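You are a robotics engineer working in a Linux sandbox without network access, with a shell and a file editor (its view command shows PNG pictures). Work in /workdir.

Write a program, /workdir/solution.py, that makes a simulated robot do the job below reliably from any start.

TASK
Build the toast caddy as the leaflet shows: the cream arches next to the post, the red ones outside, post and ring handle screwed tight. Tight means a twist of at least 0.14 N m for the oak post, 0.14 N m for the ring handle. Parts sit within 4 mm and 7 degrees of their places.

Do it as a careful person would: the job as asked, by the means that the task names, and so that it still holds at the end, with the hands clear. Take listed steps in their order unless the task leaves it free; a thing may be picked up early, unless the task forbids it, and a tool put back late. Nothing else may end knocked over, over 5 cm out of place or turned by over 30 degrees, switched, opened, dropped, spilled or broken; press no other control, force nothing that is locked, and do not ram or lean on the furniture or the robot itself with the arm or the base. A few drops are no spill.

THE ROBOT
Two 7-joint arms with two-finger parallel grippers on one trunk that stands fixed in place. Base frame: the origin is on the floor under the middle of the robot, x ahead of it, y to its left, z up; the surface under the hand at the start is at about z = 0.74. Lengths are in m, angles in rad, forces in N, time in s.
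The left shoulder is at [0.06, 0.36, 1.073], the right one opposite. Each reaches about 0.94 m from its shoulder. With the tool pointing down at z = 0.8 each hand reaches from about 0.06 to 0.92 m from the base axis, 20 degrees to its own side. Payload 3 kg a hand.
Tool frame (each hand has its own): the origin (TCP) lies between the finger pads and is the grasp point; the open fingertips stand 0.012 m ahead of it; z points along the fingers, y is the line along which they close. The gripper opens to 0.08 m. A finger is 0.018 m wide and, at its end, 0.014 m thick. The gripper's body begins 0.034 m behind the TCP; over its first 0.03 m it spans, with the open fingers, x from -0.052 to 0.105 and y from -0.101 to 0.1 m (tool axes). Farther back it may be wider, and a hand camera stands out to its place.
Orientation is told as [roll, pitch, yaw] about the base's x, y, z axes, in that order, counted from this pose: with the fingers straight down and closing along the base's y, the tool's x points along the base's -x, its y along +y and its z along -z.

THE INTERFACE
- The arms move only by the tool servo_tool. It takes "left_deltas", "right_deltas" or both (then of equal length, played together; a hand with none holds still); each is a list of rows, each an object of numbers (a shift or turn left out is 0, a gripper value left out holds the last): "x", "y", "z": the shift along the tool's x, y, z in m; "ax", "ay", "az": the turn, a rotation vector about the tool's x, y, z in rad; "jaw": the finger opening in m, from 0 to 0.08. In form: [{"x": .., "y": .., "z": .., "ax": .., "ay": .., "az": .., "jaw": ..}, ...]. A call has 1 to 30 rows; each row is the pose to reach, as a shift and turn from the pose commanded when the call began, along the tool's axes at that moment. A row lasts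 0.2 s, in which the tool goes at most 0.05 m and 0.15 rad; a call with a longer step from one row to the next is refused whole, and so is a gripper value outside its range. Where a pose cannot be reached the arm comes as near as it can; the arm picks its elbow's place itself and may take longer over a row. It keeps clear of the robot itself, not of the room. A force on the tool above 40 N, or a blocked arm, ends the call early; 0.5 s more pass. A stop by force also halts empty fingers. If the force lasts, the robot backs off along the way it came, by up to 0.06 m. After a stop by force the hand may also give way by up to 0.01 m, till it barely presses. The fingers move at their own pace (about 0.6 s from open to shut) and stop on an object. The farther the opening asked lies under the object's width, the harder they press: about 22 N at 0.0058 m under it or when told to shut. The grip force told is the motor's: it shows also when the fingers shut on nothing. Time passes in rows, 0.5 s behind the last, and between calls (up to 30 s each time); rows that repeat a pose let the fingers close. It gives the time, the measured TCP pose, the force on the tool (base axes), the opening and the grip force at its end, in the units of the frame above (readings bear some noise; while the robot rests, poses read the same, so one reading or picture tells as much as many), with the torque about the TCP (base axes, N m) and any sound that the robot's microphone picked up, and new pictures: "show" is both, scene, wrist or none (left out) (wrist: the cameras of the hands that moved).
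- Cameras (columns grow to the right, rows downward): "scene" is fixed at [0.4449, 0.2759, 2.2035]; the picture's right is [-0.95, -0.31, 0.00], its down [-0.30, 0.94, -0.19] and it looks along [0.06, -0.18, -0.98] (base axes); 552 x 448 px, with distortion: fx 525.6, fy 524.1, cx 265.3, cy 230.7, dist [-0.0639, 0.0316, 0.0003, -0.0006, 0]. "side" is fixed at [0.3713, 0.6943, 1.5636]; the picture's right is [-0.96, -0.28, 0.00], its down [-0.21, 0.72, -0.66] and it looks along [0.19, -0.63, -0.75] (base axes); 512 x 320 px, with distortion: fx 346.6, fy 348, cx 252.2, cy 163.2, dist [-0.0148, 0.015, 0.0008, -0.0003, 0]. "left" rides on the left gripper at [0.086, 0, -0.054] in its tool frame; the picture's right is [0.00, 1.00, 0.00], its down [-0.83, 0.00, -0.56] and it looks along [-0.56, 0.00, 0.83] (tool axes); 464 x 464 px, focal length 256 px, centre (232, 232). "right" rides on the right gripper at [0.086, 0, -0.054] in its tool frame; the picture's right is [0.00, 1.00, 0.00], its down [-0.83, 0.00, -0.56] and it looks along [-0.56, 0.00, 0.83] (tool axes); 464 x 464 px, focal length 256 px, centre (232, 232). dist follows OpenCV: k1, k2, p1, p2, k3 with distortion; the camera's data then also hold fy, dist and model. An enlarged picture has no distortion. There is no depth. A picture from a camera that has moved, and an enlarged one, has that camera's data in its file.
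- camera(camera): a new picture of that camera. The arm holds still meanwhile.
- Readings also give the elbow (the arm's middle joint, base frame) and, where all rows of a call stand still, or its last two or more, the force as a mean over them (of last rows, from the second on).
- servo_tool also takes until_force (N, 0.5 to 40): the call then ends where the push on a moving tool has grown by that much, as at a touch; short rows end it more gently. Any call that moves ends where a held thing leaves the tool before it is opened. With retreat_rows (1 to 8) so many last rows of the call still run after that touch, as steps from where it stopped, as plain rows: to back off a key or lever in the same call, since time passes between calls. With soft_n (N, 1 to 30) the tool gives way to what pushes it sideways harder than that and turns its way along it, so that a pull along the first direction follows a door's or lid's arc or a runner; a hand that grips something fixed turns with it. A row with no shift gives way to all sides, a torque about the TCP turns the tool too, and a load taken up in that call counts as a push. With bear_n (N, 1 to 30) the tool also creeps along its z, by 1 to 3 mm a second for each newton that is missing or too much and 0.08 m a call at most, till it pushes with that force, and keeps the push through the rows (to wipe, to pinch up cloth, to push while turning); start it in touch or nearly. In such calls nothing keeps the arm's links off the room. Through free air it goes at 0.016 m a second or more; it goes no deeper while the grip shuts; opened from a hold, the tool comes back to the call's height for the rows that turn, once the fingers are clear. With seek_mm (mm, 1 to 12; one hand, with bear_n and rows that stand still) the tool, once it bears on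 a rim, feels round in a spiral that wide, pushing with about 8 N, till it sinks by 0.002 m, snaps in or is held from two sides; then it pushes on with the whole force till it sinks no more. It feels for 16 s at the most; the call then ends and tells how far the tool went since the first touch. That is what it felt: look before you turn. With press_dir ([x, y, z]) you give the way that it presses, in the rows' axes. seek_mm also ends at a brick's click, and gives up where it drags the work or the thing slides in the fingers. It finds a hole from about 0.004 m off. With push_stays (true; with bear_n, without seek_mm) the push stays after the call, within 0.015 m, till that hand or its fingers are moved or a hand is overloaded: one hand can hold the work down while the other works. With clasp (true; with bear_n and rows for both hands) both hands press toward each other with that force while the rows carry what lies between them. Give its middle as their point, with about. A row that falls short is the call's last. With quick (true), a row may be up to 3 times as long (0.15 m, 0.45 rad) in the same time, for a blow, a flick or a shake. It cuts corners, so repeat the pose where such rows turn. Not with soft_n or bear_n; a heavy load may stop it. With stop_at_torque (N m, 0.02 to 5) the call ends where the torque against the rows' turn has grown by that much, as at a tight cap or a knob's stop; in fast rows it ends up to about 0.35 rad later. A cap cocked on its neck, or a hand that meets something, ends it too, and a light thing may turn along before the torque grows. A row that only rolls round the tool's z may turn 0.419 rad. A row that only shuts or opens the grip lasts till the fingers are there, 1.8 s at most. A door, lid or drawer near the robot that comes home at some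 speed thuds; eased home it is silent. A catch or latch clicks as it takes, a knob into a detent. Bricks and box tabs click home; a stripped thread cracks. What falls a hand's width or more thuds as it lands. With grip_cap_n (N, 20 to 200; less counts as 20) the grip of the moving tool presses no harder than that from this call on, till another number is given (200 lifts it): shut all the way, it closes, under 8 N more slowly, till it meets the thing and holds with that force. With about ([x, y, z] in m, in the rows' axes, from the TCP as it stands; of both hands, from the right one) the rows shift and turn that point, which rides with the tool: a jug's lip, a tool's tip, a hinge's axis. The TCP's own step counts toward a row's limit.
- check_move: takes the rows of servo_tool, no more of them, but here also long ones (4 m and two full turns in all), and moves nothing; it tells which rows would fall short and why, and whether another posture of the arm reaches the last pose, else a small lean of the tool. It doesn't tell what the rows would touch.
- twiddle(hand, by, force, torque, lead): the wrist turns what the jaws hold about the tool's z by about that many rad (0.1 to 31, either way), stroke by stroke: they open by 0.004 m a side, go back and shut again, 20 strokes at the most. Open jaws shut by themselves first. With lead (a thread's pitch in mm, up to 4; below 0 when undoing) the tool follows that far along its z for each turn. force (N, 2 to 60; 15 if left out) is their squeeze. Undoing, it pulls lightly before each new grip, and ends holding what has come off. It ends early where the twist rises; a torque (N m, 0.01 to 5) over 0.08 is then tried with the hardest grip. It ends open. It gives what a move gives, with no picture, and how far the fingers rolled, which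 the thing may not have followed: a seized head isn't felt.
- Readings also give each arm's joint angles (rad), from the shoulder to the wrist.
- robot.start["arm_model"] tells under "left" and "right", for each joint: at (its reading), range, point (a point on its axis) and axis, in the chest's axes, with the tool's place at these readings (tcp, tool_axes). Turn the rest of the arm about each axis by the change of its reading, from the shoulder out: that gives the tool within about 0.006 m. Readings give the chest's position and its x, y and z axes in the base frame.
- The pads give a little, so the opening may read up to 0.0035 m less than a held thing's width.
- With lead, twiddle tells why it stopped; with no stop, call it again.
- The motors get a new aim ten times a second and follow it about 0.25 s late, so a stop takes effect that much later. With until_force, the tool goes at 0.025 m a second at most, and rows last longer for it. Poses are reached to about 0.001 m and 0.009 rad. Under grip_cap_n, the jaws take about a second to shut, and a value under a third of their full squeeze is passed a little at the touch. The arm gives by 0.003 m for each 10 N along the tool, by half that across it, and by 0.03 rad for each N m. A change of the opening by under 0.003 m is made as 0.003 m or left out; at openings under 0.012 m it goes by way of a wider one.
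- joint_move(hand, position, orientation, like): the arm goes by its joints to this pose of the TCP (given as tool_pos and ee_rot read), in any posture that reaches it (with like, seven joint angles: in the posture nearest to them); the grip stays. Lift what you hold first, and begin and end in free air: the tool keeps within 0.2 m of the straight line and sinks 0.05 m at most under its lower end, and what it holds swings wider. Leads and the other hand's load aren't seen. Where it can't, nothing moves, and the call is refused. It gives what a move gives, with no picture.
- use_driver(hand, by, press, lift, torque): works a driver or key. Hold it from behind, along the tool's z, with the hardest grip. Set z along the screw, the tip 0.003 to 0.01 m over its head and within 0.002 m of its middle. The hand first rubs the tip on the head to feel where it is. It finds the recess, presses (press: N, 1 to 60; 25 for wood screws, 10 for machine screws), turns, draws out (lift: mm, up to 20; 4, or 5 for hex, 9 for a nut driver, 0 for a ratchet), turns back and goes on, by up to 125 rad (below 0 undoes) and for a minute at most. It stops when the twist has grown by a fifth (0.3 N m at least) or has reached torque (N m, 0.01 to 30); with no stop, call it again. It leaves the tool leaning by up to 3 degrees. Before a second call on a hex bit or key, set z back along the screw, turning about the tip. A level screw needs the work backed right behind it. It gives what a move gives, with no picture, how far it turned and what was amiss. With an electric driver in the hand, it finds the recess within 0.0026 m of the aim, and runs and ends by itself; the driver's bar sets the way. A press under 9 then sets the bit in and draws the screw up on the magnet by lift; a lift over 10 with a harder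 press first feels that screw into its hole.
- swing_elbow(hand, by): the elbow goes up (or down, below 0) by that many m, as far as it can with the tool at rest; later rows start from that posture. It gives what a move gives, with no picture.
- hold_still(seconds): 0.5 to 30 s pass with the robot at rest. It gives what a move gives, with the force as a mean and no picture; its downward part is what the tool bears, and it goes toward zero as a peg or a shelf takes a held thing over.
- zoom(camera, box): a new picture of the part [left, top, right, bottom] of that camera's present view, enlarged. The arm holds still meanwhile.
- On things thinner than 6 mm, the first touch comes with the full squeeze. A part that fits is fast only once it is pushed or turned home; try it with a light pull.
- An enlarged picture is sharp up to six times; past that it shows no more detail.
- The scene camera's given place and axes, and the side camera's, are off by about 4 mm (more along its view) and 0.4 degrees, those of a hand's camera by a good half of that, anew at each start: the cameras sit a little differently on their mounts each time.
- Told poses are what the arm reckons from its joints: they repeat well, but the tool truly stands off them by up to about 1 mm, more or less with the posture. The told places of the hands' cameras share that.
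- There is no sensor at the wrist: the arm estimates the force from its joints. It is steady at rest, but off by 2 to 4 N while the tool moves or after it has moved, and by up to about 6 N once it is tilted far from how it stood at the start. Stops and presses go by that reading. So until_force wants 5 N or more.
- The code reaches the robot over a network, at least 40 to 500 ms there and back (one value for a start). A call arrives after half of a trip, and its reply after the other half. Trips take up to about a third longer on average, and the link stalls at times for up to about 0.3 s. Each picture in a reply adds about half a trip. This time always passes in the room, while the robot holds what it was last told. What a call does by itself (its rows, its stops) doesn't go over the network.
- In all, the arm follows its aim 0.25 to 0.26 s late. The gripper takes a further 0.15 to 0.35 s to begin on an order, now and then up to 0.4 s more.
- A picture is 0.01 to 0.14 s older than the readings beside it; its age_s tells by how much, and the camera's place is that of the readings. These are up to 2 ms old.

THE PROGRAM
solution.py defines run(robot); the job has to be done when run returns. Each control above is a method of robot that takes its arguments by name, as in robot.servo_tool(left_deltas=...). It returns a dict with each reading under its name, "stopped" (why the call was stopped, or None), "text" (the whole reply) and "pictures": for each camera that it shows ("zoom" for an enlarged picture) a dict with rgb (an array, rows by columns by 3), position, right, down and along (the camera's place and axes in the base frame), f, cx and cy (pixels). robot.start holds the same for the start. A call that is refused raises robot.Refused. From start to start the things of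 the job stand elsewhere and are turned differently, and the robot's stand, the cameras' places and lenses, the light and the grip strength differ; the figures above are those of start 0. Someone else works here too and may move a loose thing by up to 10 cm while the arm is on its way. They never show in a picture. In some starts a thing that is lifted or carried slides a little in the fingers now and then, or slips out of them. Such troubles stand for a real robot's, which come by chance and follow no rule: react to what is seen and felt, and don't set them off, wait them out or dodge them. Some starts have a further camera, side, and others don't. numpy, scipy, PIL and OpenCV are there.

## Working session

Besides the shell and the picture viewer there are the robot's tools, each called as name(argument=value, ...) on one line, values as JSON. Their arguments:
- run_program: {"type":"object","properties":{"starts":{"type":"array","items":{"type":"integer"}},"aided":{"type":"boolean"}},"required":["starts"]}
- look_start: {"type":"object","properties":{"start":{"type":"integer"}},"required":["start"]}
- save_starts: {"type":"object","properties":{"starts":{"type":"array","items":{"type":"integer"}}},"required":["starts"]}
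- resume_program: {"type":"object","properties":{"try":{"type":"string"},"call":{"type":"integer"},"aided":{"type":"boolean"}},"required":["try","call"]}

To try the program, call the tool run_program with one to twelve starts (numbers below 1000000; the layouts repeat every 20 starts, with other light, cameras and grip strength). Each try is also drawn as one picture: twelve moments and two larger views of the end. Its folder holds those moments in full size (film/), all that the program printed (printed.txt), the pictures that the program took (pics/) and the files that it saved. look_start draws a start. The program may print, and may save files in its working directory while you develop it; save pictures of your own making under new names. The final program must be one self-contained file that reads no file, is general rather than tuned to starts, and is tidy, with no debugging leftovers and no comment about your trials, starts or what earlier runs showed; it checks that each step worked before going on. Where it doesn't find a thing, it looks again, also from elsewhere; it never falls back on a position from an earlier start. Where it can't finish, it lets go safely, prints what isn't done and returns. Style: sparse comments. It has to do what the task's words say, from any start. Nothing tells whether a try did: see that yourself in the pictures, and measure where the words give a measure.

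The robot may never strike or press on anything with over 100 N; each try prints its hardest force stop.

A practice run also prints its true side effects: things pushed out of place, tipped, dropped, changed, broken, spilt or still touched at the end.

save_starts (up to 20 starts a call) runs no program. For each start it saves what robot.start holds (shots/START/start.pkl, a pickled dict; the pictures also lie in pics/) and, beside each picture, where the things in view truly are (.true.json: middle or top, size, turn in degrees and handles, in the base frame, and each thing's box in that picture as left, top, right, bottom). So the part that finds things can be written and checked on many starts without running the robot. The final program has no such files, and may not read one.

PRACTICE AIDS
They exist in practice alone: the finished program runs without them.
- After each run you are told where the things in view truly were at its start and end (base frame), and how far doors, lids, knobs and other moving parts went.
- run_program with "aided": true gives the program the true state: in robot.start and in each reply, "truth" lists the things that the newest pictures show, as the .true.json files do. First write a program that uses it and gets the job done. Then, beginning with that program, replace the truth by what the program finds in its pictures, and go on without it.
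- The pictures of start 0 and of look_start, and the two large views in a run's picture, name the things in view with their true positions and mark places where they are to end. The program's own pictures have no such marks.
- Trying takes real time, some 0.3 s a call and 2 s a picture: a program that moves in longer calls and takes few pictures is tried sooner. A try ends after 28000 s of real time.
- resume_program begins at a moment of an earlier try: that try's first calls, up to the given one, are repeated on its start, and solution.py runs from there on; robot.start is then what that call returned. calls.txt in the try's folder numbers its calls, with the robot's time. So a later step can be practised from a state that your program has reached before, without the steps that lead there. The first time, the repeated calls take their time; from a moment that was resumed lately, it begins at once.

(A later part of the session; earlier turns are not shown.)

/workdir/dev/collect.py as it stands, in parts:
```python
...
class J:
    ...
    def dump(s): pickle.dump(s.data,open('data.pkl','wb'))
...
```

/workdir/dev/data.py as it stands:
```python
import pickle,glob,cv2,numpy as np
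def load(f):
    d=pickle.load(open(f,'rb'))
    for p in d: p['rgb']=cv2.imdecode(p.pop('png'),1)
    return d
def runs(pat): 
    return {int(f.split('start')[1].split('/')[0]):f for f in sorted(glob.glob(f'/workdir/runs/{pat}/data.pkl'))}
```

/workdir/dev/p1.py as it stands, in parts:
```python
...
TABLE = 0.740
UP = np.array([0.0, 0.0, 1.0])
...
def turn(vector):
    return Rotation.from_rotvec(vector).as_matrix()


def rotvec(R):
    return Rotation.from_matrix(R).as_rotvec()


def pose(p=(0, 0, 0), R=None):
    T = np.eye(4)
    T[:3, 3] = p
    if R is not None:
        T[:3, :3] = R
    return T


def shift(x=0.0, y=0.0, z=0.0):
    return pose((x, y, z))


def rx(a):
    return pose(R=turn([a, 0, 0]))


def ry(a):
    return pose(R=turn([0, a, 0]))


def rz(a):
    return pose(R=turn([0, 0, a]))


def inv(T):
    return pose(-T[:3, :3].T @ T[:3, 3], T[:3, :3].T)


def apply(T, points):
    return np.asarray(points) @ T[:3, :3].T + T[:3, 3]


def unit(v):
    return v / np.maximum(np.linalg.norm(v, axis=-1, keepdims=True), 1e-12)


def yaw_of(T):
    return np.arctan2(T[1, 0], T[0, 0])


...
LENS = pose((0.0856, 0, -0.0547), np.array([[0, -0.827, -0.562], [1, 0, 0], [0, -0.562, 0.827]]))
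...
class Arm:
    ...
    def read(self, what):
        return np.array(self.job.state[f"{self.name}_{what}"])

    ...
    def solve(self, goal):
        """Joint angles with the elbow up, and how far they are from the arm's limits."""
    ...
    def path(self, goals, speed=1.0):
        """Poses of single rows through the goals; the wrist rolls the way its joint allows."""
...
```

View /workdir/dev/m.png

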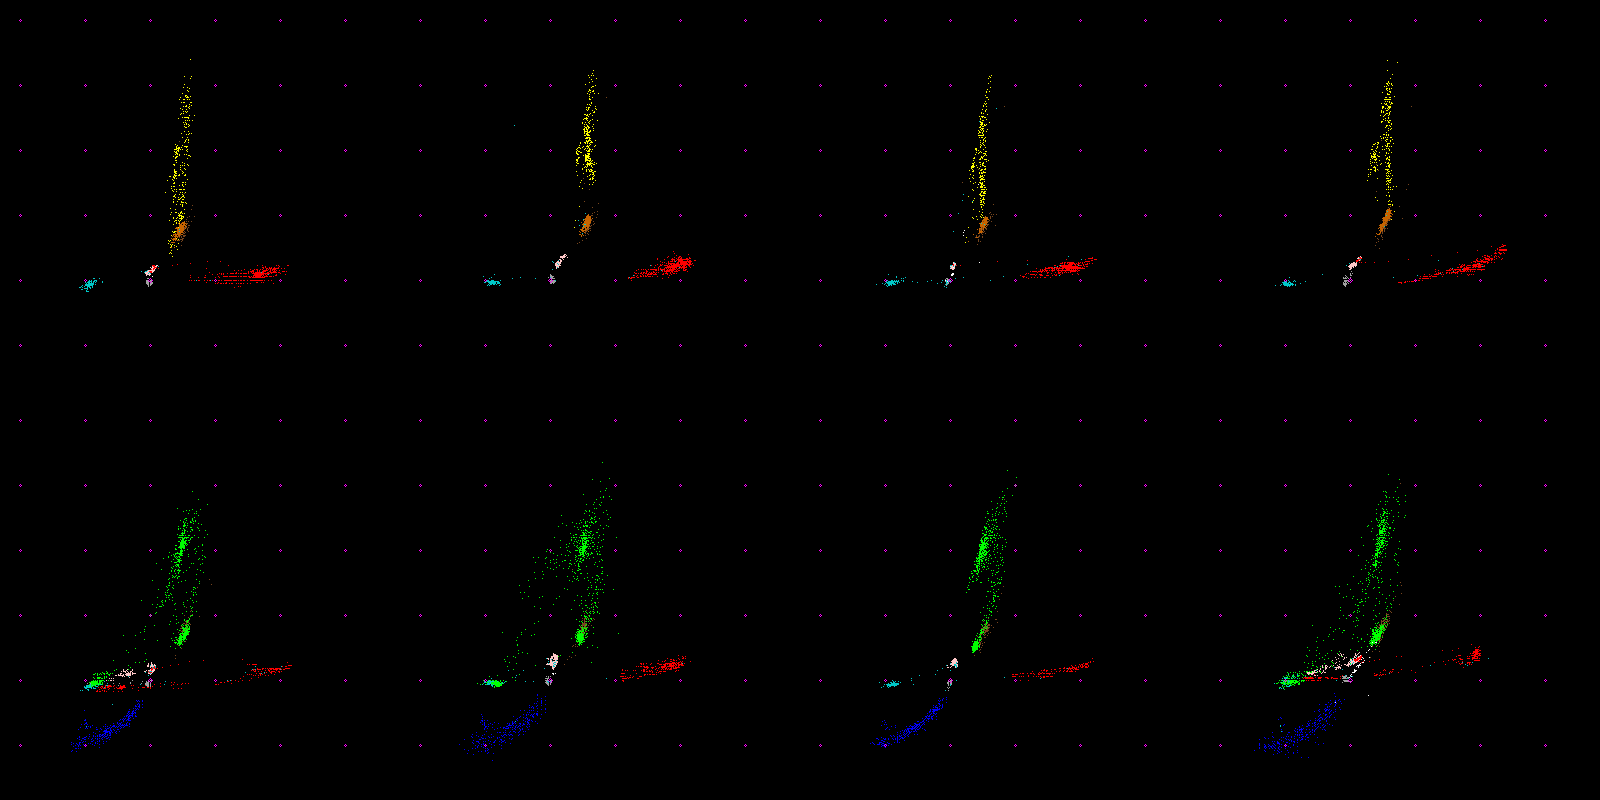

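```bash
cd /workdir; cat > dev/p2.py <<'E'
# ---------------------------------------------------------------- shapes, as lists of convex pieces

def box(x, y, z):
    return np.array([[a, b, c] for a in x for b in y for c in z], float)


def circle(r, z, n=32):
    a = np.arange(n) * 2 * np.pi / n
    return np.c_[r * np.cos(a), r * np.sin(a), np.full(n, z)]


def cylinder(r, z0, z1):
    return np.r_[circle(r, z0), circle(r, z1)]


def rounded(x, y, r, z):
    corner = circle(r, z, 16)
    return np.concatenate([corner[(4 * k + np.arange(5)) % 16] + [sx * (x - r), sy * (y - r), 0]
                           for k, (sx, sy) in enumerate(((1, 1), (-1, 1), (-1, -1), (1, -1)))])


def chain(sections):
    return [np.r_[a, b] for a, b in zip(sections, sections[1:])]


def arch_pieces(height):
    def section(c, s, z):
        return np.array([[a * c, y, z + b * s] for a, b in ((0.059, 0.047), (0.045, 0.033)) for y in (-0.0025, 0.0025)])
    bow = [section(np.cos(a), np.sin(a), height - 0.047) for a in np.linspace(0, np.pi, 15)]
    return chain([section(1, 0, 0), *bow, section(-1, 0, 0)])


def ring_pieces():
    tube = circle(0.004, 0, 10)[:, [0, 1, 2]] + [0.022, 0, 0]
    return chain([apply(shift(z=0.040) @ ry(a), tube) for a in np.linspace(0, 2 * np.pi, 21)])


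def finger_pieces(width):
    pieces = []
    for s in (1, -1):
        def section(half, inner, outer, z):
            return box((-half, half), (s * (width / 2 + inner), s * (width / 2 + outer)), (z,))
        pieces += chain([section(0.009, 0, 0.014, 0.012), section(0.009, 0, 0.014, -0.007)])
        pieces += chain([section(0.0105, 0.008, 0.0145, -0.007), section(0.0105, 0.012, 0.025, -0.025),
                         section(0.0105, 0.006, 0.025, -0.036)])
    return pieces


PALM = [box((-0.021, 0.021), (-0.101, 0.101), (-0.034, -0.11)), box((-0.052, -0.02), (-0.015, 0.015), (-0.04, -0.078)),
        box((0.068, 0.106), (-0.014, 0.014), (-0.034, -0.075)), box((0.03, 0.08), (-0.006, 0.006), (-0.06, -0.1)),
        cylinder(0.046, -0.1, -0.25), box((-0.06, 0.06), (-0.09, 0.09), (-0.11, -0.16))]


def cloud(pieces, spacing, count=4000):
    """Points spread through convex pieces, about so far apart."""
    rng, points = np.random.default_rng(0), []
    for piece in pieces:
        corners = piece[rng.integers(len(piece), size=(count, 3))]
        inner = np.einsum("nk,nkd->nd", rng.dirichlet([0.6] * 3, count), corners)
        points.append(np.r_[piece, inner])
    points = np.concatenate(points)
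    return points[np.unique(np.round(points / spacing), axis=0, return_index=True)[1]]


class Kind:
    """A sort of thing: pieces with their materials, sharp rims, and the ways in which it can lie."""

    def __init__(self, name, pieces, materials, rests, rims=()):
        self.name, self.pieces, self.rests, self.rims = name, pieces, rests, rims
        self.materials = [materials] * len(pieces) if isinstance(materials, str) else materials
        corners = np.concatenate(pieces)
        self.centre = (corners.min(0) + corners.max(0)) / 2
        self.radius = np.linalg.norm(corners - self.centre, axis=1).max()
        self.cloud = cloud(pieces, max(0.003, self.radius / 30))
        rng = np.random.default_rng(0)
        self.samples = {}
        for material in dict.fromkeys(self.materials):
            own = [p for p, m in zip(pieces, self.materials) if m == material]
            points = np.concatenate([0.8 * p + 0.2 * p.mean(0) for p in own] + [[p.mean(0) for p in own]])
            self.samples[material] = points[rng.permutation(len(points))[:40]]


def lying(T):
    return [rx(np.pi / 2 + T), rx(-np.pi / 2 - T)]


STANDING = [np.eye(4)]
TALL = Kind("cream arch", arch_pieces(0.095), "cream", STANDING + [rx(np.pi / 2)])
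LOW = Kind("red arch", arch_pieces(0.074), "red", STANDING + [rx(np.pi / 2)])
POST = Kind("oak post", [cylinder(0.0125, 0, 0.016), cylinder(0.0125, 0.016, 0.112), cylinder(0.003, 0.112, 0.124)],
            ["brass", "wood", "steel"], STANDING + [rx(np.pi / 2)], [circle(0.0125, 0.112)])
TRAY = Kind("crumb tray", [np.r_[rounded(0.037, 0.023, 0.004, 0), rounded(0.037, 0.023, 0.004, 0.015)]], "steel",
            STANDING + [rx(np.pi), rx(np.pi / 2)], [rounded(0.037, 0.023, 0.004, 0.015)])
BUTTER, JAM = (Kind(name, [cylinder(0.026, 0, 0.04)], material, STANDING + [rx(np.pi / 2), rx(np.pi)], [circle(0.0225, 0.04)])
               for name, material in (("butter pot", "brass"), ("jam pot", "blue")))
RING = Kind("ring handle", [cylinder(0.0125, 0, 0.016)] + ring_pieces(), "brass", [rx(1.75), rx(1.57), rx(1.4), rx(1.94)] + STANDING)
LEAFLET = Kind("leaflet", [np.r_[box((0,), (-0.21, 0.21), (0,)), box((0.134,), (-0.21, 0.21), (0.265,))]], "paper", STANDING)

# The base's frame lies on the table under the stud, x along the base.
DECK, RAIL, SEAT = 0.012, 0.030, 0.018
SLOTS, TRAY_X, POT_X = (0.040, 0.062, 0.084, 0.106), 0.073, 0.153
BASE_PIECES = [box((-0.188, 0.188), (-0.068, 0.068), (0, DECK))] + [box((-0.12, 0.12), (s * 0.039, s * 0.0645), (DECK, RAIL)) for s in (1, -1)]


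def base_edges():
    """Points on the base's upper edges, and the directions from them onto the bright top faces."""
    points, inward = [], []

    def line(a, b, z, n, toward):
        for p in np.linspace(a, b, n):
            points.append([*p, z])
            inward.append([*toward, 0])

    for sx in (1, -1):
        for sy in (1, -1):
            for x in SLOTS:
                for s in (1, -1):
                    line((sx * x + s * 0.003, sy * 0.047), (sx * x + s * 0.003, sy * 0.057), RAIL, 3, (s, 0))
                    line((sx * x - 0.001, sy * 0.052 + s * 0.008), (sx * x + 0.001, sy * 0.052 + s * 0.008), RAIL, 2, (0, s))
            line((sx * 0.008, sy * 0.039), (sx * 0.115, sy * 0.039), RAIL, 6, (0, sy))
            line((sx * 0.12, sy * 0.043), (sx * 0.12, sy * 0.061), RAIL, 3, (-sx, 0))
            line((sx * 0.042, sy * 0.024), (sx * 0.104, sy * 0.024), DECK + 0.003, 4, (0, sy))
            line((sx * TRAY_X + sy * 0.038, -0.018), (sx * TRAY_X + sy * 0.038, 0.018), DECK + 0.003, 4, (sy, 0))
        for r, s in ((0.027, 1), (0.031, -1)):
            for p in circle(1, 0, 20):
                line(p[:2] * r + [sx * POT_X, 0], p[:2] * r + [sx * POT_X, 0], DECK + 0.008, 1, s * p[:2])
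    return np.array(points), np.array(inward, float)


BASE_POINTS, BASE_INWARD = base_edges()


# ---------------------------------------------------------------- pictures

# Ranges of log(red / green) and log(green / blue), with the softness of their borders.
MATERIALS = {"wood": (0.13, 0.40, 0.22, 0.62, 0.03), "cream": (-0.06, 0.125, 0.045, 0.225, 0.015),
             "red": (0.36, 3, -0.15, 0.36, 0.04), "steel": (-0.13, 0.09, -0.12, 0.085, 0.02),
             "paper": (-0.06, 0.10, -0.05, 0.16, 0.02), "brass": (-0.3, 0.7, 0.56, 4, 0.04),
             "blue": (-1.5, 0.0, -2, -0.15, 0.03), "teal": (-1, -0.22, -0.14, 0.12, 0.03)}
WOOD = np.array([0.225, 0.33])


def sample(image, uv):
    """Interpolated values at pixel positions; zero outside."""
    grid = (uv.reshape(-1, 2) - 0.5).astype(np.float32)
    count = len(grid)
    grid = np.r_[grid, np.zeros((-count % 1024, 2), np.float32)].reshape(-1, 1024, 2)
    values = cv2.remap(image, np.clip(grid, -9, 9999), None, cv2.INTER_LINEAR)
    return values.reshape(-1, *image.shape[2:])[:count].reshape(*uv.shape[:-1], *image.shape[2:])


class View:
    def __init__(self, picture, arm):
        self.arm, self.tool, self.f = arm, arm.tool, picture["f"]
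        u, _, vt = np.linalg.svd(np.c_[picture["right"], picture["down"], picture["along"]])
        self.told = pose(picture["position"], u @ vt)
        self.middle = np.array([picture["cx"], picture["cy"]])
        self.rgb = cv2.GaussianBlur(picture["rgb"].astype(np.float32), (0, 0), 0.7)
        log = np.log(self.rgb + 6)
        self.light = log.mean(2)
        self.tint = log[..., :2] - log[..., 1:]
        self.masks = {}
        self.free = np.ones(self.light.shape, np.float32)
        self.free[[0, 1, -2, -1]] = self.free[:, [0, 1, -2, -1]] = 0
        palm = box((-0.021, 0.021), (-0.08, 0.08), (-0.033, -0.04))
        self.hide(finger_pieces(arm.width) + [palm], self.told @ inv(LENS), 0.025)

    @property
    def lens(self):
        return self.told @ pose(self.arm.mount[:3], turn(self.arm.mount[3:]))

    def project(self, points, lens=None):
        lens = self.lens if lens is None else lens
        local = (points - lens[:3, 3]) @ lens[:3, :3]
        return local[..., :2] / np.maximum(local[..., 2:], 0.01) * self.f + self.middle

    def scale(self, points):
        """Metres a pixel."""
        return np.maximum(apply(inv(self.lens), points)[..., 2], 0.01) / self.f

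    def ground(self, uv, z):
        lens = self.lens
        rays = np.c_[(uv - self.middle) / self.f, np.ones(len(uv))] @ lens[:3, :3].T
        return lens[:3, 3] + rays * ((z - lens[2, 3]) / np.minimum(rays[:, 2], -0.05))[:, None]

    def draw(self, pieces, T):
        image, lens = np.zeros(self.light.shape, np.float32), inv(T) @ self.lens
        for piece in pieces:
            hull = cv2.convexHull(np.clip((self.project(piece, lens) - 0.5) * 16, -1e5, 1e5).astype(np.int32))
            cv2.fillConvexPoly(image, hull, 1, shift=4)
        return image

    def hide(self, pieces, T, margin=0.008):
        size = 2 * int(margin * self.f) + 1
        self.free = self.free * (1 - cv2.dilate(self.draw(pieces, T), np.ones((size, size), np.uint8)))

    def mask(self, material):
        if material not in self.masks:
            a0, a1, b0, b1, soft = MATERIALS[material]
            tint = self.tint - self.arm.cast
            inside = np.minimum(tint - [a0, b0], [a1, b1] - tint).min(2)
            self.masks[material] = np.clip(0.5 + inside / (2 * soft), 0, 1).astype(np.float32)
        return self.masks[material]


def outline(view, kind, T):
    """Points on a thing's outline (in its own frame), their outward normals in the picture, and their materials."""
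    lens = inv(T) @ view.lens
    spacing = max(2.5, kind.radius / view.scale(apply(T, kind.centre)) / 14)
    points, normals, materials = [], [], []
    for piece, material in [*zip(kind.pieces, kind.materials), *((rim, "") for rim in kind.rims if lens[2, 3] > rim[0, 2] + 0.02)]:
        uv = view.project(piece, lens)
        order = cv2.convexHull(uv.astype(np.float32), returnPoints=False)[:, 0]
        order = np.r_[order, order[0]]
        steps = np.diff(uv[order], axis=0)
        arc = np.r_[0, np.cumsum(np.linalg.norm(steps, axis=1))]
        at = np.linspace(0, arc[-1], int(np.clip(arc[-1] / spacing, 4, 200)) + 1)[:-1] + 1e-6
        k = np.clip(np.searchsorted(arc, at) - 1, 0, len(steps) - 1)
        s = ((at - arc[k]) / np.maximum(arc[k + 1] - arc[k], 1e-9))[:, None]
        points.append(piece[order[k]] * (1 - s) + piece[order[k + 1]] * s)
        normals.append(unit(steps[k] @ [[0, -1], [1, 0]]))
        materials += [material] * len(k)
    points, normals, materials = np.concatenate(points), np.concatenate(normals), np.array(materials)
    uv = view.project(points, lens)
    outer = sample(view.draw(kind.pieces, T), uv + 2 * normals) < 0.3
    keep = (outer | (materials == "")) & (sample(view.free, uv) > 0.99)
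    return points[keep], normals[keep], materials[keep]


def strongest(response, offsets, reach):
    """Place and height of each row's best peak, near ones preferred."""
    peaks = (response[:, 1:-1] >= response[:, :-2]) & (response[:, 1:-1] >= response[:, 2:])
    k = np.argmax(response[:, 1:-1] * peaks * np.exp(-0.7 * (offsets[1:-1] / reach) ** 2), axis=1) + 1
    a, b, c = (response[np.arange(len(k)), k + d] for d in (-1, 0, 1))
    fine = np.clip(0.5 * (a - c) / np.minimum(a - 2 * b + c, -1e-9), -0.5, 0.5)
    return offsets[k] + fine * (offsets[1] - offsets[0]), b * peaks[np.arange(len(k)), k - 1]


def probe(view, world, normals, reach):
    """Pixel positions across edges, their offsets, and the reach in pixels."""
    reach = max(2.0, reach / np.median(view.scale(world)))
    offsets = np.arange(-np.ceil(reach) - 1, np.ceil(reach) + 2)
    return view.project(world)[:, None] + offsets[:, None] * normals[:, None], offsets, reach


def slope(image, uv, normals):
    along = normals @ [[0, 1.5], [-1.5, 0]]
    return sum(sample(image, uv + (normals + k * along)[:, None]) - sample(image, uv - (normals - k * along)[:, None])
               for k in (-1, 0, 1)) / 3


class Match:
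    """Model points with the edge places found for them in one view."""

    def __init__(self, view, points, normals, uv, found, weight):
        self.view, self.points, self.normals, self.weight = view, points, normals, weight
        self.target = uv + found[:, None] * normals

    def misses(self, T, lens=None):
        world = apply(T, self.points)
        return ((self.view.project(world, lens) - self.target) * self.normals).sum(1) * self.view.scale(world)


def match_thing(view, kind, T, reach):
    points, normals, materials = outline(view, kind, T)
    if len(points) < 6:
        return None
    uv, offsets, reach = probe(view, apply(T, points), normals, reach)
    response = np.sqrt(np.linalg.norm(slope(view.rgb, uv, normals), axis=2) / 60)
    for material in set(materials) - {""}:
        own, mask = materials == material, view.mask(material)
        inner, outer = (sum(sample(mask, uv[own] + s * d * normals[own, None]) for d in (1.5, 3)) / 2 for s in (-1, 1))
        response[own] *= (0.1 + 0.9 * inner) * (1 - (0.4 if material == "wood" else 0.85) * outer)
    found, strength = strongest(response * sample(view.free, uv), offsets, reach)
    return Match(view, points, normals, uv[:, len(offsets) // 2], found, np.clip(strength / 0.4, 0, 1) ** 2)


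def match_base(view, T, reach):
    world = apply(T, BASE_POINTS)
    uv = view.project(world)
    keep = sample(view.free, uv) > 0.99
    if keep.sum() < 10:
        return None
    inward = BASE_INWARD[keep] @ T[:3, :3].T
    normals = unit(view.project(world[keep] + 1e-3 * np.cross(inward, UP)) - uv[keep]) @ [[0, -1], [1, 0]]
    normals *= np.sign((normals * (view.project(world[keep] + 1e-3 * inward) - uv[keep])).sum(1))[:, None]
    uv, offsets, reach = probe(view, world[keep], normals, reach)
    response = np.maximum(slope(view.rgb.mean(2), uv, normals), 0) * sample(view.free, uv)
    response *= sample(view.mask("wood"), uv + 2.5 * normals[:, None])
    found, strength = strongest(response, offsets, reach)
    return Match(view, BASE_POINTS[keep], normals, uv[:, len(offsets) // 2], found, np.clip(strength / 25, 0, 1))


def nudged(T, centre, step):
    return T @ pose(centre + step[:3], turn(step[3:])) @ pose(-centre)


def refine(matcher, views, T, centre, spread, reaches, guess=None):
    """Fit a pose to edges; spread is how far each freedom (own axes) may be from the guess. Gives the share that fits."""
    guess = T if guess is None else guess
    D = pose(-centre) @ inv(guess) @ T @ pose(centre)
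    x, spread, share = np.r_[D[:3, 3], rotvec(D[:3, :3])], np.array(spread), 0.0
    for reach in reaches:
        matches = [m for m in (matcher(v, nudged(guess, centre, x), reach) for v in views) if m]
        if not matches:
            return T, 0.0
        pixel = np.concatenate([m.view.scale(apply(T, m.points)) for m in matches])
        noise = np.maximum(0.5 * pixel, max(reach / 5, 2e-4))
        weight = np.concatenate([m.weight * min(1, 40 / len(m.weight)) for m in matches])

        def misses(x):
            moved = nudged(guess, centre, x)
            return np.concatenate([m.misses(moved) for m in matches])

        r = misses(x)
        J = np.array([(misses(x + 1e-5 * e) - r) / 1e-5 for e in np.eye(6)]).T
        step = np.zeros(6)
        for k in range(6):
            w = weight / noise ** 2 / (1 + ((r + J @ step) / (noise * max(1.5, 5 - k))) ** 2) ** 2
            step = -np.linalg.solve((J.T * w) @ J + np.diag(spread ** -2.0), (J.T * w) @ r + x / spread ** 2)
        x = x + step
        strong = np.concatenate([m.weight for m in matches]) > 0.3
        share = np.mean(strong & (np.abs(r + J @ step) < np.maximum(1.2 * pixel, 7e-4)))
    return nudged(guess, centre, x), share


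def fit_base(views, T, spread=(0.005, 0.005, 0.001, 0.002, 0.002, 0.03), reaches=(0.004, 0.002, 0.0012, 0.001)):
    return refine(match_base, views, T, np.zeros(3), spread, reaches)


def fit_thing(views, kind, T, spread, reaches=(0.006, 0.004, 0.002, 0.0012), guess=None):
    return refine(lambda v, T, reach: match_thing(v, kind, T, reach), views, T, kind.centre, spread, reaches, guess)


def find_base(views):
    """Correlate the base's edges with the pictures, laid flat at the height of each."""
    cell = 0.002
    xs, ys = np.arange(0.15, 1.0, cell), np.arange(-0.55, 0.55, cell)
    grid = np.stack(np.meshgrid(xs, ys, indexing="ij"), -1)
    slopes = {}
    for z in set(BASE_POINTS[:, 2]):
        total, seen = 0, 0
        for view in views:
            uv = view.project(np.dstack([grid, np.full(grid.shape[:2], TABLE + z)]))
            light = cv2.GaussianBlur(sample(view.light, uv), (0, 0), 0.6)
            free = cv2.erode(sample(view.free, uv), np.ones((5, 5), np.uint8))
            wood = cv2.dilate(sample(view.mask("wood"), uv), np.ones((3, 3), np.uint8))
            total, seen = total + np.tanh(np.array(np.gradient(light)) / 0.15) * free * wood, seen + free
        slopes[z] = (total / np.maximum(seen, 1)).astype(np.float32)
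    best, pad = (0, None), 100
    for yaw in np.radians(np.arange(-90, 90, 1.5)):
        cells = np.round(apply(rz(yaw), BASE_POINTS)[:, :2] / cell).astype(int) + pad
        score = np.zeros((len(xs) - 2 * pad, len(ys) - 2 * pad), np.float32)
        for (i, j), z, (a, b, _) in zip(cells, BASE_POINTS[:, 2], apply(rz(yaw), BASE_INWARD)):
            gx, gy = slopes[z][:, i:i + score.shape[0], j:j + score.shape[1]]
            score += np.float32(a) * gx + np.float32(b) * gy
        i, j = np.unravel_index(score.argmax(), score.shape)
        if score[i, j] > best[0]:
            best = score[i, j], shift(xs[i + pad], ys[j + pad], TABLE) @ rz(yaw)
    return fit_base(views, best[1]) if best[0] else (None, 0.0)


def calibrate(views, base):
    """Find how a hand's camera sits on its mount, from views of the base."""
    arm = views[0].arm
    fits = [fit_base([view], base, (0.005, 0.005, 0.005, 0.01, 0.01, 0.02), (0.006, 0.004, 0.002, 0.0012)) for view in views]
    matches = [match_base(view, T, 0.001) for view, (T, share) in zip(views, fits) if share > 0.3]
    spread = np.r_[[0.003] * 3, [0.005] * 3, 0.01, 0.01, 0.002, 3e-4, 3e-4, 0.03, ([5e-4] * 3 + [1e-3] * 3) * len(matches)]

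    def misses(x):
        steps = (x * spread).reshape(-1, 6)
        T, out = nudged(base, np.zeros(3), steps[1]), [x]
        for m, error in zip(matches, steps[2:]):
            r = m.misses(T, nudged(m.view.told, np.zeros(3), steps[0] + error)) / 3e-4
            out.append(np.sign(r) * np.sqrt(0.4 * m.weight * np.log1p(r ** 2)))
        return np.concatenate(out)

    steps = (least_squares(misses, np.zeros(len(spread))).x * spread).reshape(-1, 6)
    arm.mount = steps[0]
    return nudged(base, np.zeros(3), steps[1]), len(matches)


E
cat > dev/off.py <<'E'
import sys,time; sys.path.insert(0,'/workdir/dev')
import os
for f in ('p1','p2','p3','p4','p5'):
    if os.path.exists(f'/workdir/dev/{f}.py'): exec(compile(open(f'/workdir/dev/{f}.py').read(),f,'exec'))
from data import load,runs
np.set_printoptions(suppress=True,linewidth=170,precision=2)
class FA:
    def __init__(s,name): s.name=name; s.mount=np.zeros(6); s.cast=np.zeros(2)
def views_of(d):
    arms={h:FA(h) for h in('left','right')}; out=[]
    for p in d:
        a=arms[p['hand']]; a.tool=p['tool']; a.width=p['width']
        if 'mount' in p: a.mount=p['mount']; a.cast=p['cast']
        v=View(p,a); v.tag=p['tag']; v.truth=p['truth']; v.p=p; out.append(v)
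    return arms,out
def things(d):
    out=[]
    for p in d:
        for t in p['truth'] or []:
            if not any(o['name']==t['name'] and np.linalg.norm(np.subtract(o['centre'],t['centre']))<.01 for o in out): out.append(t)
    return out
def overlay(v,items,scale=1):
    im=cv2.resize(v.p['rgb'],None,fx=scale,fy=scale,interpolation=cv2.INTER_CUBIC)
    for kind,T in items:
        P=BASE_POINTS if kind is None else outline(v,kind,T)[0]
        if len(P):
            for q in v.project(apply(T,P)): cv2.circle(im,tuple(int(c) for c in np.clip((q*scale-.5)*16,-1e5,1e5)),12,(255,0,255),-1,cv2.LINE_AA,4)
    return im
def sheet(ims,cols,f='/workdir/dev/m.png'):
    ims=list(ims)
    while len(ims)%cols: ims.append(ims[0]*0)
    cv2.imwrite(f,np.vstack([np.hstack(ims[i:i+cols]) for i in range(0,len(ims),cols)])[...,::-1])
E
cat > dev/t_base.py <<'E'
from off import *
import pickle
res=[];cal={}
for s,f in runs('005*').items():
    d=load(f); arms,vs=views_of(d); tb=[t for t in things(d) if 'base' in t['name']][0]
    t0=time.time(); T,sh=find_base([v for v in vs if v.tag=='survey'][2:]); t1=time.time()
    e=lambda T:np.r_[(T[:3,3]-tb['centre']+[0,0,.015])*1e3,(np.degrees(yaw_of(T))-tb['yaw']+90)%180-90]
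    print(s,e(T),round(sh,2),round(t1-t0,1))
    for h in arms:
        cv=[v for v in vs if v.tag=='cal' and v.arm.name==h]
        t0=time.time(); B,n=calibrate(cv,T)
        fs=[fit_base([v],B) for v in cv]
        print('   ',h[0],n,arms[h].mount*1e3,e(B),'per view',np.array([(F[:3,3]-B[:3,3])*1e3 for F,_ in fs]).std(0),np.array([a for _,a in fs]),round(time.time()-t0,1))
        cal[s,h]=arms[h].mount
        for v in cv:
            F,_=fit_base([v],B,(.002,.002,.002,.005,.005,.01))
            m=match_base(v,F,.0015); r=m.misses(F)
            for P,w,x in zip(m.points,m.weight,r): res.append((np.argmin(np.linalg.norm(BASE_POINTS-P,axis=1)),w,x))
pickle.dump(cal,open('/workdir/dev/cal005.pkl','wb'))
res=np.array(res); P=BASE_POINTS[res[:,0].astype(int)]; N=BASE_INWARD[res[:,0].astype(int)]
g={}
for p,n,(i,w,x) in zip(P,N,res):
    k=(round(p[2],3),'x',round(abs(p[0]),3),int(n[0]*np.sign(p[0]))) if abs(n[0])==1 else (round(p[2],3),'y',round(abs(p[1]),3),int(n[1]*np.sign(p[1])))
    if abs(p[0])>.121: k=('pot',round(np.hypot(abs(p[0])-POT_X,p[1]),3),int(np.sign(round(n[0]*np.sign(p[0])*.7))))
    g.setdefault(k,[]).append((w,x))
for k in sorted(g,key=str):
    a=np.array(g[k]); b=a[a[:,0]>.3,1]*1e3; print([str(q) for q in k],len(a),a[:,0].mean().round(2),np.percentile(b,[25,50,75]))
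E
cd dev; python3 t_base.py
```

```text
20 [1.25 2.85 0.62 0.26] 0.53 2.5
    l 4 [-0.55 -2.04  6.06  0.26  0.89 -1.16] [ 0.01 -0.1   2.53  0.35] per view [0.36 0.17 0.26] [0.89 0.89 0.89 0.87] 0.6
    r 4 [-1.2   0.1  -0.25  1.45  1.1   1.42] [0.42 1.78 0.62 0.23] per view [0.13 0.1  0.2 ] [0.88 0.88 0.88 0.87] 0.5
21 [ 0.36 -1.18 -2.87 -0.19] 0.8 2.5
    l 4 [ 0.32  0.38 -1.25  0.6   0.93  2.36] [-0.86  0.05 -0.89 -0.16] per view [0.14 0.08 0.24] [0.92 0.89 0.86 0.88] 0.6
    r 4 [ 1.6  -2.37 -4.35 -0.73 -1.45  2.49] [-0.94 -0.34 -0.63 -0.33] per view [0.25 0.2  0.29] [0.93 0.73 0.85 0.88] 1.1
22 [-0.79  1.11 -0.13  0.07] 0.8 2.8
    l 4 [-0.24 -1.1  -4.48  1.92  0.72  0.38] [-0.83 -0.01 -0.43  0.03] per view [0.18 0.11 0.24] [0.93 0.91 0.9  0.91] 0.8
    r 4 [-1.34  0.77  1.88  0.11  0.53  1.22] [-0.67 -0.79  0.95  0.11] per view [0.18 0.21 0.09] [0.9  0.88 0.87 0.9 ] 0.8
24 [-0.33  1.66 -0.3  -0.42] 0.8 2.7
    l 4 [ 0.23  0.67 -2.37  3.23 -2.22  0.4 ] [-0.56  0.97  0.55 -0.46] per view [0.1  0.09 0.15] [0.92 0.87 0.88 0.88] 0.5
    r 4 [ 0.06  0.68 -0.15  1.45 -1.35  3.17] [-1.51  0.45  0.31 -0.49] per view [0.2  0.14 0.23] [0.91 0.89 0.86 0.85] 0.5
25 [-4.1  -1.56 -0.08  0.06] 0.61 2.6
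    l 4 [ 0.31  3.02 -2.12 -1.36  1.96  1.92] [-0.56 -0.48  0.09  0.  ] per view [0.06 0.11 0.12] [0.93 0.92 0.92 0.91] 0.6
    r 4 [ 0.61 -0.47 -0.74  0.94  0.3  -1.8 ] [-0.51 -0.63  0.24 -0.  ] per view [0.17 0.16 0.2 ] [0.91 0.89 0.87 0.88] 0.9
26 [ 1.05 -3.56 -1.21 -0.25] 0.83 3.0
    l 4 [ 1.94  0.57 -1.42  4.28 -0.7  -1.87] [ 0.05 -1.56 -0.07 -0.12] per view [0.12 0.06 0.11] [0.89 0.89 0.88 0.87] 0.7
    r 4 [ 0.81 -0.72 -3.24 -5.01  1.5   0.14] [ 1.24 -0.85 -0.27 -0.06] per view [0.07 0.1  0.23] [0.88 0.88 0.88 0.9 ] 0.6
28 [-1.05 -2.54 -0.74  0.09] 0.75 2.7
    l 4 [ 0.6  -1.07  0.05 -0.56  0.32 -0.87] [-0.59 -1.2   0.38 -0.  ] per view [0.21 0.12 0.09] [0.91 0.89 0.91 0.91] 0.7
    r 4 [2.02 1.29 2.32 2.14 1.09 1.8 ] [-0.9  -0.31  0.55  0.25] per view [0.16 0.11 0.09] [0.92 0.9  0.83 0.91] 0.5
29 [-1.19 -0.06  0.83  0.58] 0.71 2.8
    l 4 [ 1.85  1.42 -3.61  0.73  2.11 -1.49] [-0.16  0.76  0.84  0.3 ] per view [0.21 0.15 0.72] [0.87 0.88 0.83 0.85] 0.5
    r 4 [ 1.47  1.27 -3.59  3.42 -2.38  1.74] [-0.21  1.05 -0.11  0.5 ] per view [0.14 0.42 0.79] [0.89 0.89 0.87 0.88] 0.6
['pot', '0.027', '-1'] 640 0.58 [-0.67 -0.47 -0.2 ]
['pot', '0.027', '0'] 1200 0.83 [-0.65 -0.4  -0.15]
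['pot', '0.027', '1'] 509 0.88 [-0.48 -0.14  0.07]
['pot', '0.031', '-1'] 450 0.49 [-0.    0.13  0.31]
['pot', '0.031', '0'] 1187 0.66 [-0.19 -0.03  0.12]
['pot', '0.031', '1'] 640 0.91 [-0.16 -0.03  0.09]
['0.015', 'x', '0.035', '-1'] 512 0.44 [-0.67 -0.55 -0.26]
['0.015', 'x', '0.111', '1'] 512 0.84 [-0.5  -0.31 -0.19]
['0.015', 'y', '0.024', '1'] 1024 0.37 [-0.5  -0.27 -0.1 ]
['0.03', 'x', '0.037', '-1'] 768 1.0 [-0.16 -0.05  0.05]
['0.03', 'x', '0.043', '1'] 768 1.0 [-0.14 -0.02  0.1 ]
['0.03', 'x', '0.059', '-1'] 768 0.99 [-0.17 -0.06  0.04]
['0.03', 'x', '0.065', '1'] 768 1.0 [-0.15 -0.02  0.11]
['0.03', 'x', '0.081', '-1'] 768 0.99 [-0.16 -0.05  0.05]
['0.03', 'x', '0.087', '1'] 768 1.0 [-0.12  0.02  0.14]
['0.03', 'x', '0.103', '-1'] 768 0.99 [-0.16 -0.04  0.06]
['0.03', 'x', '0.109', '1'] 768 1.0 [-0.08  0.06  0.19]
['0.03', 'x', '0.12', '-1'] 766 0.37 [-0.67 -0.27 -0.04]
['0.03', 'y', '0.039', '1'] 1536 0.91 [-0.31 -0.1   0.07]
['0.03', 'y', '0.044', '-1'] 2048 1.0 [0.05 0.21 0.39]
['0.03', 'y', '0.06', '1'] 2048 0.99 [0.07 0.24 0.46]
```

```bash
cd /workdir/dev; python3 - <<'E'
s=open('p2.py').read()
s=s.replace("0.01, 0.01, 0.002, 3e-4, 3e-4, 0.03,","0.01, 0.01, 0.0007, 3e-4, 3e-4, 0.03,")
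s=s.replace('''def lying(T):
    return [rx(np.pi / 2 + T), rx(-np.pi / 2 - T)]


''','')
s=s.replace("s * 0.008), (sx * x + 0.001, sy * 0.052 + s * 0.008)","s * 0.0078), (sx * x + 0.001, sy * 0.052 + s * 0.0078)")
s=s.replace("sy * 0.024), (sx * 0.104, sy * 0.024)","sy * 0.0243), (sx * 0.104, sy * 0.0243)").replace("sy * 0.038, -0.018), (sx * TRAY_X + sy * 0.038,","sy * 0.0384, -0.018), (sx * TRAY_X + sy * 0.0384,")
s=s.replace("((0.027, 1), (0.031, -1))","((0.0274, 1), (0.031, -1))")
s=s.replace("circle(0.004, 0, 10)[:, [0, 1, 2]]","circle(0.004, 0, 10)")
s+='''def small_patches(view, kind, material):
    """The material's mask without areas that are too broad to be this kind of thing."""
    mask = view.mask(material) * view.free
    if material == "wood" or kind is LEAFLET:
        return mask
    broad = 0.075 if kind in (TRAY, BUTTER, JAM) else 0.04
    size = int(broad * view.f / (view.lens[2, 3] - TABLE - 0.03)) | 1
    return mask - cv2.morphologyEx(cv2.blur(mask, (3, 3)), cv2.MORPH_OPEN, np.ones((size, size), np.uint8))


def coverage(views, masks, kind, poses):
    """For each pose, how well the thing's inside shows its own colours."""
    score = 1.0
    for material, points in kind.samples.items():
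        world = np.einsum("nij,mj->nmi", poses[:, :3, :3], points) + poses[:, None, :3, 3]
        hit, seen = 0, 0
        for view, own in zip(views, masks):
            uv = view.project(world)
            hit, seen = hit + sample(own[material], uv).mean(1), seen + sample(view.free, uv).mean(1)
        share = hit / np.maximum(seen, 0.75)
        score = score * (share if material == kind.materials[0] else 0.5 + share / 2)
    return score


def turns_about(axis, angles):
    poses = np.tile(np.eye(4), (len(angles), 1, 1))
    poses[:, :3, :3] = turn(np.outer(angles, axis))
    return poses


def find(views, kind, rests, count=1, near=None, tries=5000):
    """Poses at which things of this kind show, best first, each with a mark from 0 to 1."""
    rng, material = np.random.default_rng(1), kind.materials[0]
    masks = [{m: small_patches(view, kind, m) for m in kind.samples} for view in views]
    poses = []
    for view, own in zip(views, masks):
        size = int(0.12 * view.f / (view.lens[2, 3] - TABLE))
        on_table = cv2.blur(view.mask("wood") + view.mask("teal"), (size, size)) > 0.25
        pixels = np.argwhere((cv2.blur(own[material], (3, 3)) > 0.55) & on_table)[:, ::-1] + 0.5
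        if near is not None:
            pixels = pixels[np.linalg.norm(view.ground(pixels, near[0][2])[:, :2] - near[0][:2], axis=1) < near[1] + kind.radius]
        for rest in rests if len(pixels) else ():
            lowest = apply(rest, np.concatenate(kind.pieces))[:, 2].min()
            T = turns_about(UP, rng.uniform(-np.pi, np.pi, tries)) @ rest
            T[:, 2, 3] = TABLE - lowest + rng.choice([0, 0.008] if kind is not LEAFLET else [0], tries)
            points = kind.samples[material][rng.integers(len(kind.samples[material]), size=tries)]
            points = np.einsum("nij,nj->ni", T[:, :3, :3], points) + T[:, :3, 3]
            T[:, :3, 3] += view.ground(pixels[rng.integers(len(pixels), size=tries)], points[:, 2]) - points
            poses.append(T)
    if not poses:
        return []
    poses = np.concatenate(poses)
    score, found = coverage(views, masks, kind, poses), []
    for _ in range(2 * count + 3 * len(rests)):
        if score.max() < 0.2:
            break
        T = poses[score.argmax()]
        alike = (np.linalg.norm(poses[:, :3, 3] - T[:3, 3], axis=1) < 0.015) & (np.abs(poses[:, 2, 2] - T[2, 2]) < 0.5)
        score[alike] = 0
        for size in (1, 0.6, 0.4, 0.25):
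            centre = apply(T, kind.centre)
            others = pose(centre) @ turns_about(UP, rng.normal(0, 0.2 * size, 200)) @ pose(-centre) @ T
            others[:, :2, 3] += rng.normal(0, 0.08 * size * kind.radius, (200, 2))
            T = others[coverage(views, masks, kind, others).argmax()]
        T, share = fit_thing(views, kind, T, slack(kind, T), (0.008, 0.005, 0.003))
        found.append((share * coverage(views, masks, kind, T[None])[0], T))
    best = []
    for mark, T in sorted(found, key=lambda item: -item[0]):
        if all(np.linalg.norm(apply(T, kind.centre) - apply(other, kind.centre)) > 0.017 for _, other in best):
            best.append((mark, T))
    return best[:count]


def slack(kind, T):
    """How loosely a resting thing's guess is held in a fit, along and about its own axes."""
    upright = np.abs(T[2, :3]) > 0.8
    rigid = kind is LEAFLET or (kind in (TALL, LOW, POST) and T[2, 2] > 0.9)
    return np.r_[np.where(upright, 0.003, 0.01), np.where(upright, 0.2, 0.02 if rigid else 0.12)]


'''
open('p2.py','w').write(s)
E
cat > t_find.py <<'E'
from off import *
import pickle
cal=pickle.load(open('cal005.pkl','rb'))
K={'tall arch':TALL,'low arch':LOW,'oak post':POST,'crumb tray':TRAY,'butter pot':BUTTER,'jam pot':JAM,'ring handle':RING,'toast caddy leaflet':LEAFLET}
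ims=[]
for s,f in runs('005*').items():
    if len(sys.argv)>1 and str(s) not in sys.argv: continue
    d=load(f); arms,vs=views_of(d); th=things(d)
    for h in arms: arms[h].mount=cal[s,h]
    sv=[v for v in vs if v.tag=='survey']; items=[]
    for n in ['toast caddy leaflet']+list(K)[:-1]:
        k=K[n]; tt=[t for t in th if t['name']==n]; t0=time.time()
        r=find(sv,k,k.rests[:1],len(tt)+1); out=[]
        for m,T in r:
            c=apply(T,k.centre); e=min((c-t['centre'] for t in tt),key=np.linalg.norm) if tt else c
            out.append(f'{m:.2f}:{np.linalg.norm(e)*1e3:.0f}')
        items+=[(k,T) for m,T in r[:len(tt)]]
        if k is LEAFLET and r:
            for v in sv: v.hide(k.pieces,r[0][1])
        print(s,n[:9],' '.join(out),f'({time.time()-t0:.1f}s)',end=' | ')
    print()
    ims+=[overlay(v,items) for v in sv]
sheet(ims[:8],4)
E
python3 t_find.py
```

```text
20 toast cad 0.38:677 0.25:792 (0.5s) | 20 tall arch 0.75:3 0.71:3 0.66:4 0.62:3 0.11:23 (1.1s) | 20 low arch 0.67:2 0.64:3 0.49:2 0.47:3 0.14:21 (1.1s) | 20 oak post 0.15:433 0.09:880 (1.9s) | 20 crumb tra 0.27:557 0.20:296 0.17:548 (0.6s) | 20 butter po 0.72:2 0.29:871 (0.9s) | 20 jam pot 0.99:7 (0.5s) | 20 ring hand 0.24:880 (0.7s) | 
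21 toast cad 0.26:818 0.23:672 (0.3s) | 21 tall arch 0.78:3 0.71:2 0.71:2 0.70:2 0.21:447 (1.0s) | 21 low arch 0.63:2 0.63:2 0.52:2 0.51:3 0.21:237 (1.6s) | 21 oak post 0.16:403 0.13:858 (1.6s) | 21 crumb tra 0.34:325 0.23:370 0.22:353 (0.6s) | 21 butter po 0.30:0 0.27:920 (0.5s) | 21 jam pot 0.91:2 (0.5s) | 21 ring hand 0.75:2 (0.7s) | 
22 toast cad 0.09:142 0.04:620 (0.3s) | 22 tall arch 0.78:2 0.76:1 0.75:3 0.73:3 0.16:361 (1.0s) | 22 low arch 0.60:1 0.59:2 0.54:2 0.53:2 0.17:305 (0.9s) | 22 oak post 0.12:204 0.10:206 (1.3s) | 22 crumb tra 0.62:323 0.57:353 0.50:346 (0.6s) | 22 butter po 0.81:14 0.26:725 (0.5s) | 22 jam pot 0.82:2 (0.4s) | 22 ring hand 0.50:723 (0.7s) | 
24 toast cad 0.37:696 0.02:661 (0.3s) | 24 tall arch 0.80:2 0.76:2 0.74:2 0.73:1 0.17:348 (1.1s) | 24 low arch 0.62:1 0.58:1 0.56:1 0.48:3 0.15:21 (0.9s) | 24 oak post 0.15:402 0.15:914 (1.7s) | 24 crumb tra 0.37:369 0.32:374 0.20:370 (0.6s) | 24 butter po 0.59:5 0.42:914 (0.4s) | 24 jam pot 0.86:2 0.27:22 (0.4s) | 24 ring hand 0.87:1 (0.6s) | 
25 toast cad 0.15:96 0.06:639 (0.3s) | 25 tall arch 0.79:1 0.79:2 0.78:1 0.70:1 0.27:379 (0.9s) | 25 low arch 0.61:2 0.55:2 0.53:1 0.51:2 0.10:327 (1.0s) | 25 oak post 0.16:401 0.14:154 (1.2s) | 25 crumb tra 0.25:473 0.24:572 0.21:560 (0.5s) | 25 butter po 0.72:3 0.13:852 (0.5s) | 25 jam pot 0.86:3 (0.5s) | 25 ring hand 0.42:860 (0.7s) | 
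26 toast cad 0.27:49 0.14:58 (0.3s) | 26 tall arch 0.76:1 0.75:1 0.70:2 0.70:3 0.09:44 (0.9s) | 26 low arch 0.54:1 0.53:1 0.48:1 0.46:2 0.14:282 (0.9s) | 26 oak post 0.17:400 0.13:155 (1.3s) | 26 crumb tra 0.39:546 0.27:512 0.26:560 (0.7s) | 26 butter po 0.76:3 0.27:26 (0.4s) | 26 jam pot 0.62:2 (0.5s) | 26 ring hand 0.44:734 (0.6s) | 
28 toast cad 0.12:74 0.04:826 (0.3s) | 28 tall arch 0.69:2 0.22:514 0.19:420 0.19:424 0.14:475 (1.0s) | 28 low arch 0.66:9 0.59:2 0.53:2 0.42:44 0.37:1 (0.8s) | 28 oak post 0.14:399 0.11:860 (1.3s) | 28 crumb tra 0.33:364 0.26:377 0.24:399 (0.5s) | 28 butter po 0.86:2 0.39:704 (0.4s) | 28 jam pot 0.96:3 (0.3s) | 28 ring hand 0.82:7 0.20:714 (0.6s) | 
29 toast cad 0.48:788 0.33:600 (0.3s) | 29 tall arch 0.73:3 0.29:414 0.23:411 0.15:392 0.14:392 (0.8s) | 29 low arch 0.59:2 0.53:2 0.50:2 0.50:2 0.09:243 (0.9s) | 29 oak post 0.10:822 0.10:130 (1.3s) | 29 crumb tra 0.35:385 0.23:410 0.19:440 (0.6s) | 29 butter po 0.81:1 0.23:785 (0.5s) | 29 jam pot 0.94:11 0.21:27 (0.5s) | 29 ring hand 0.40:790 (0.7s) | 
```

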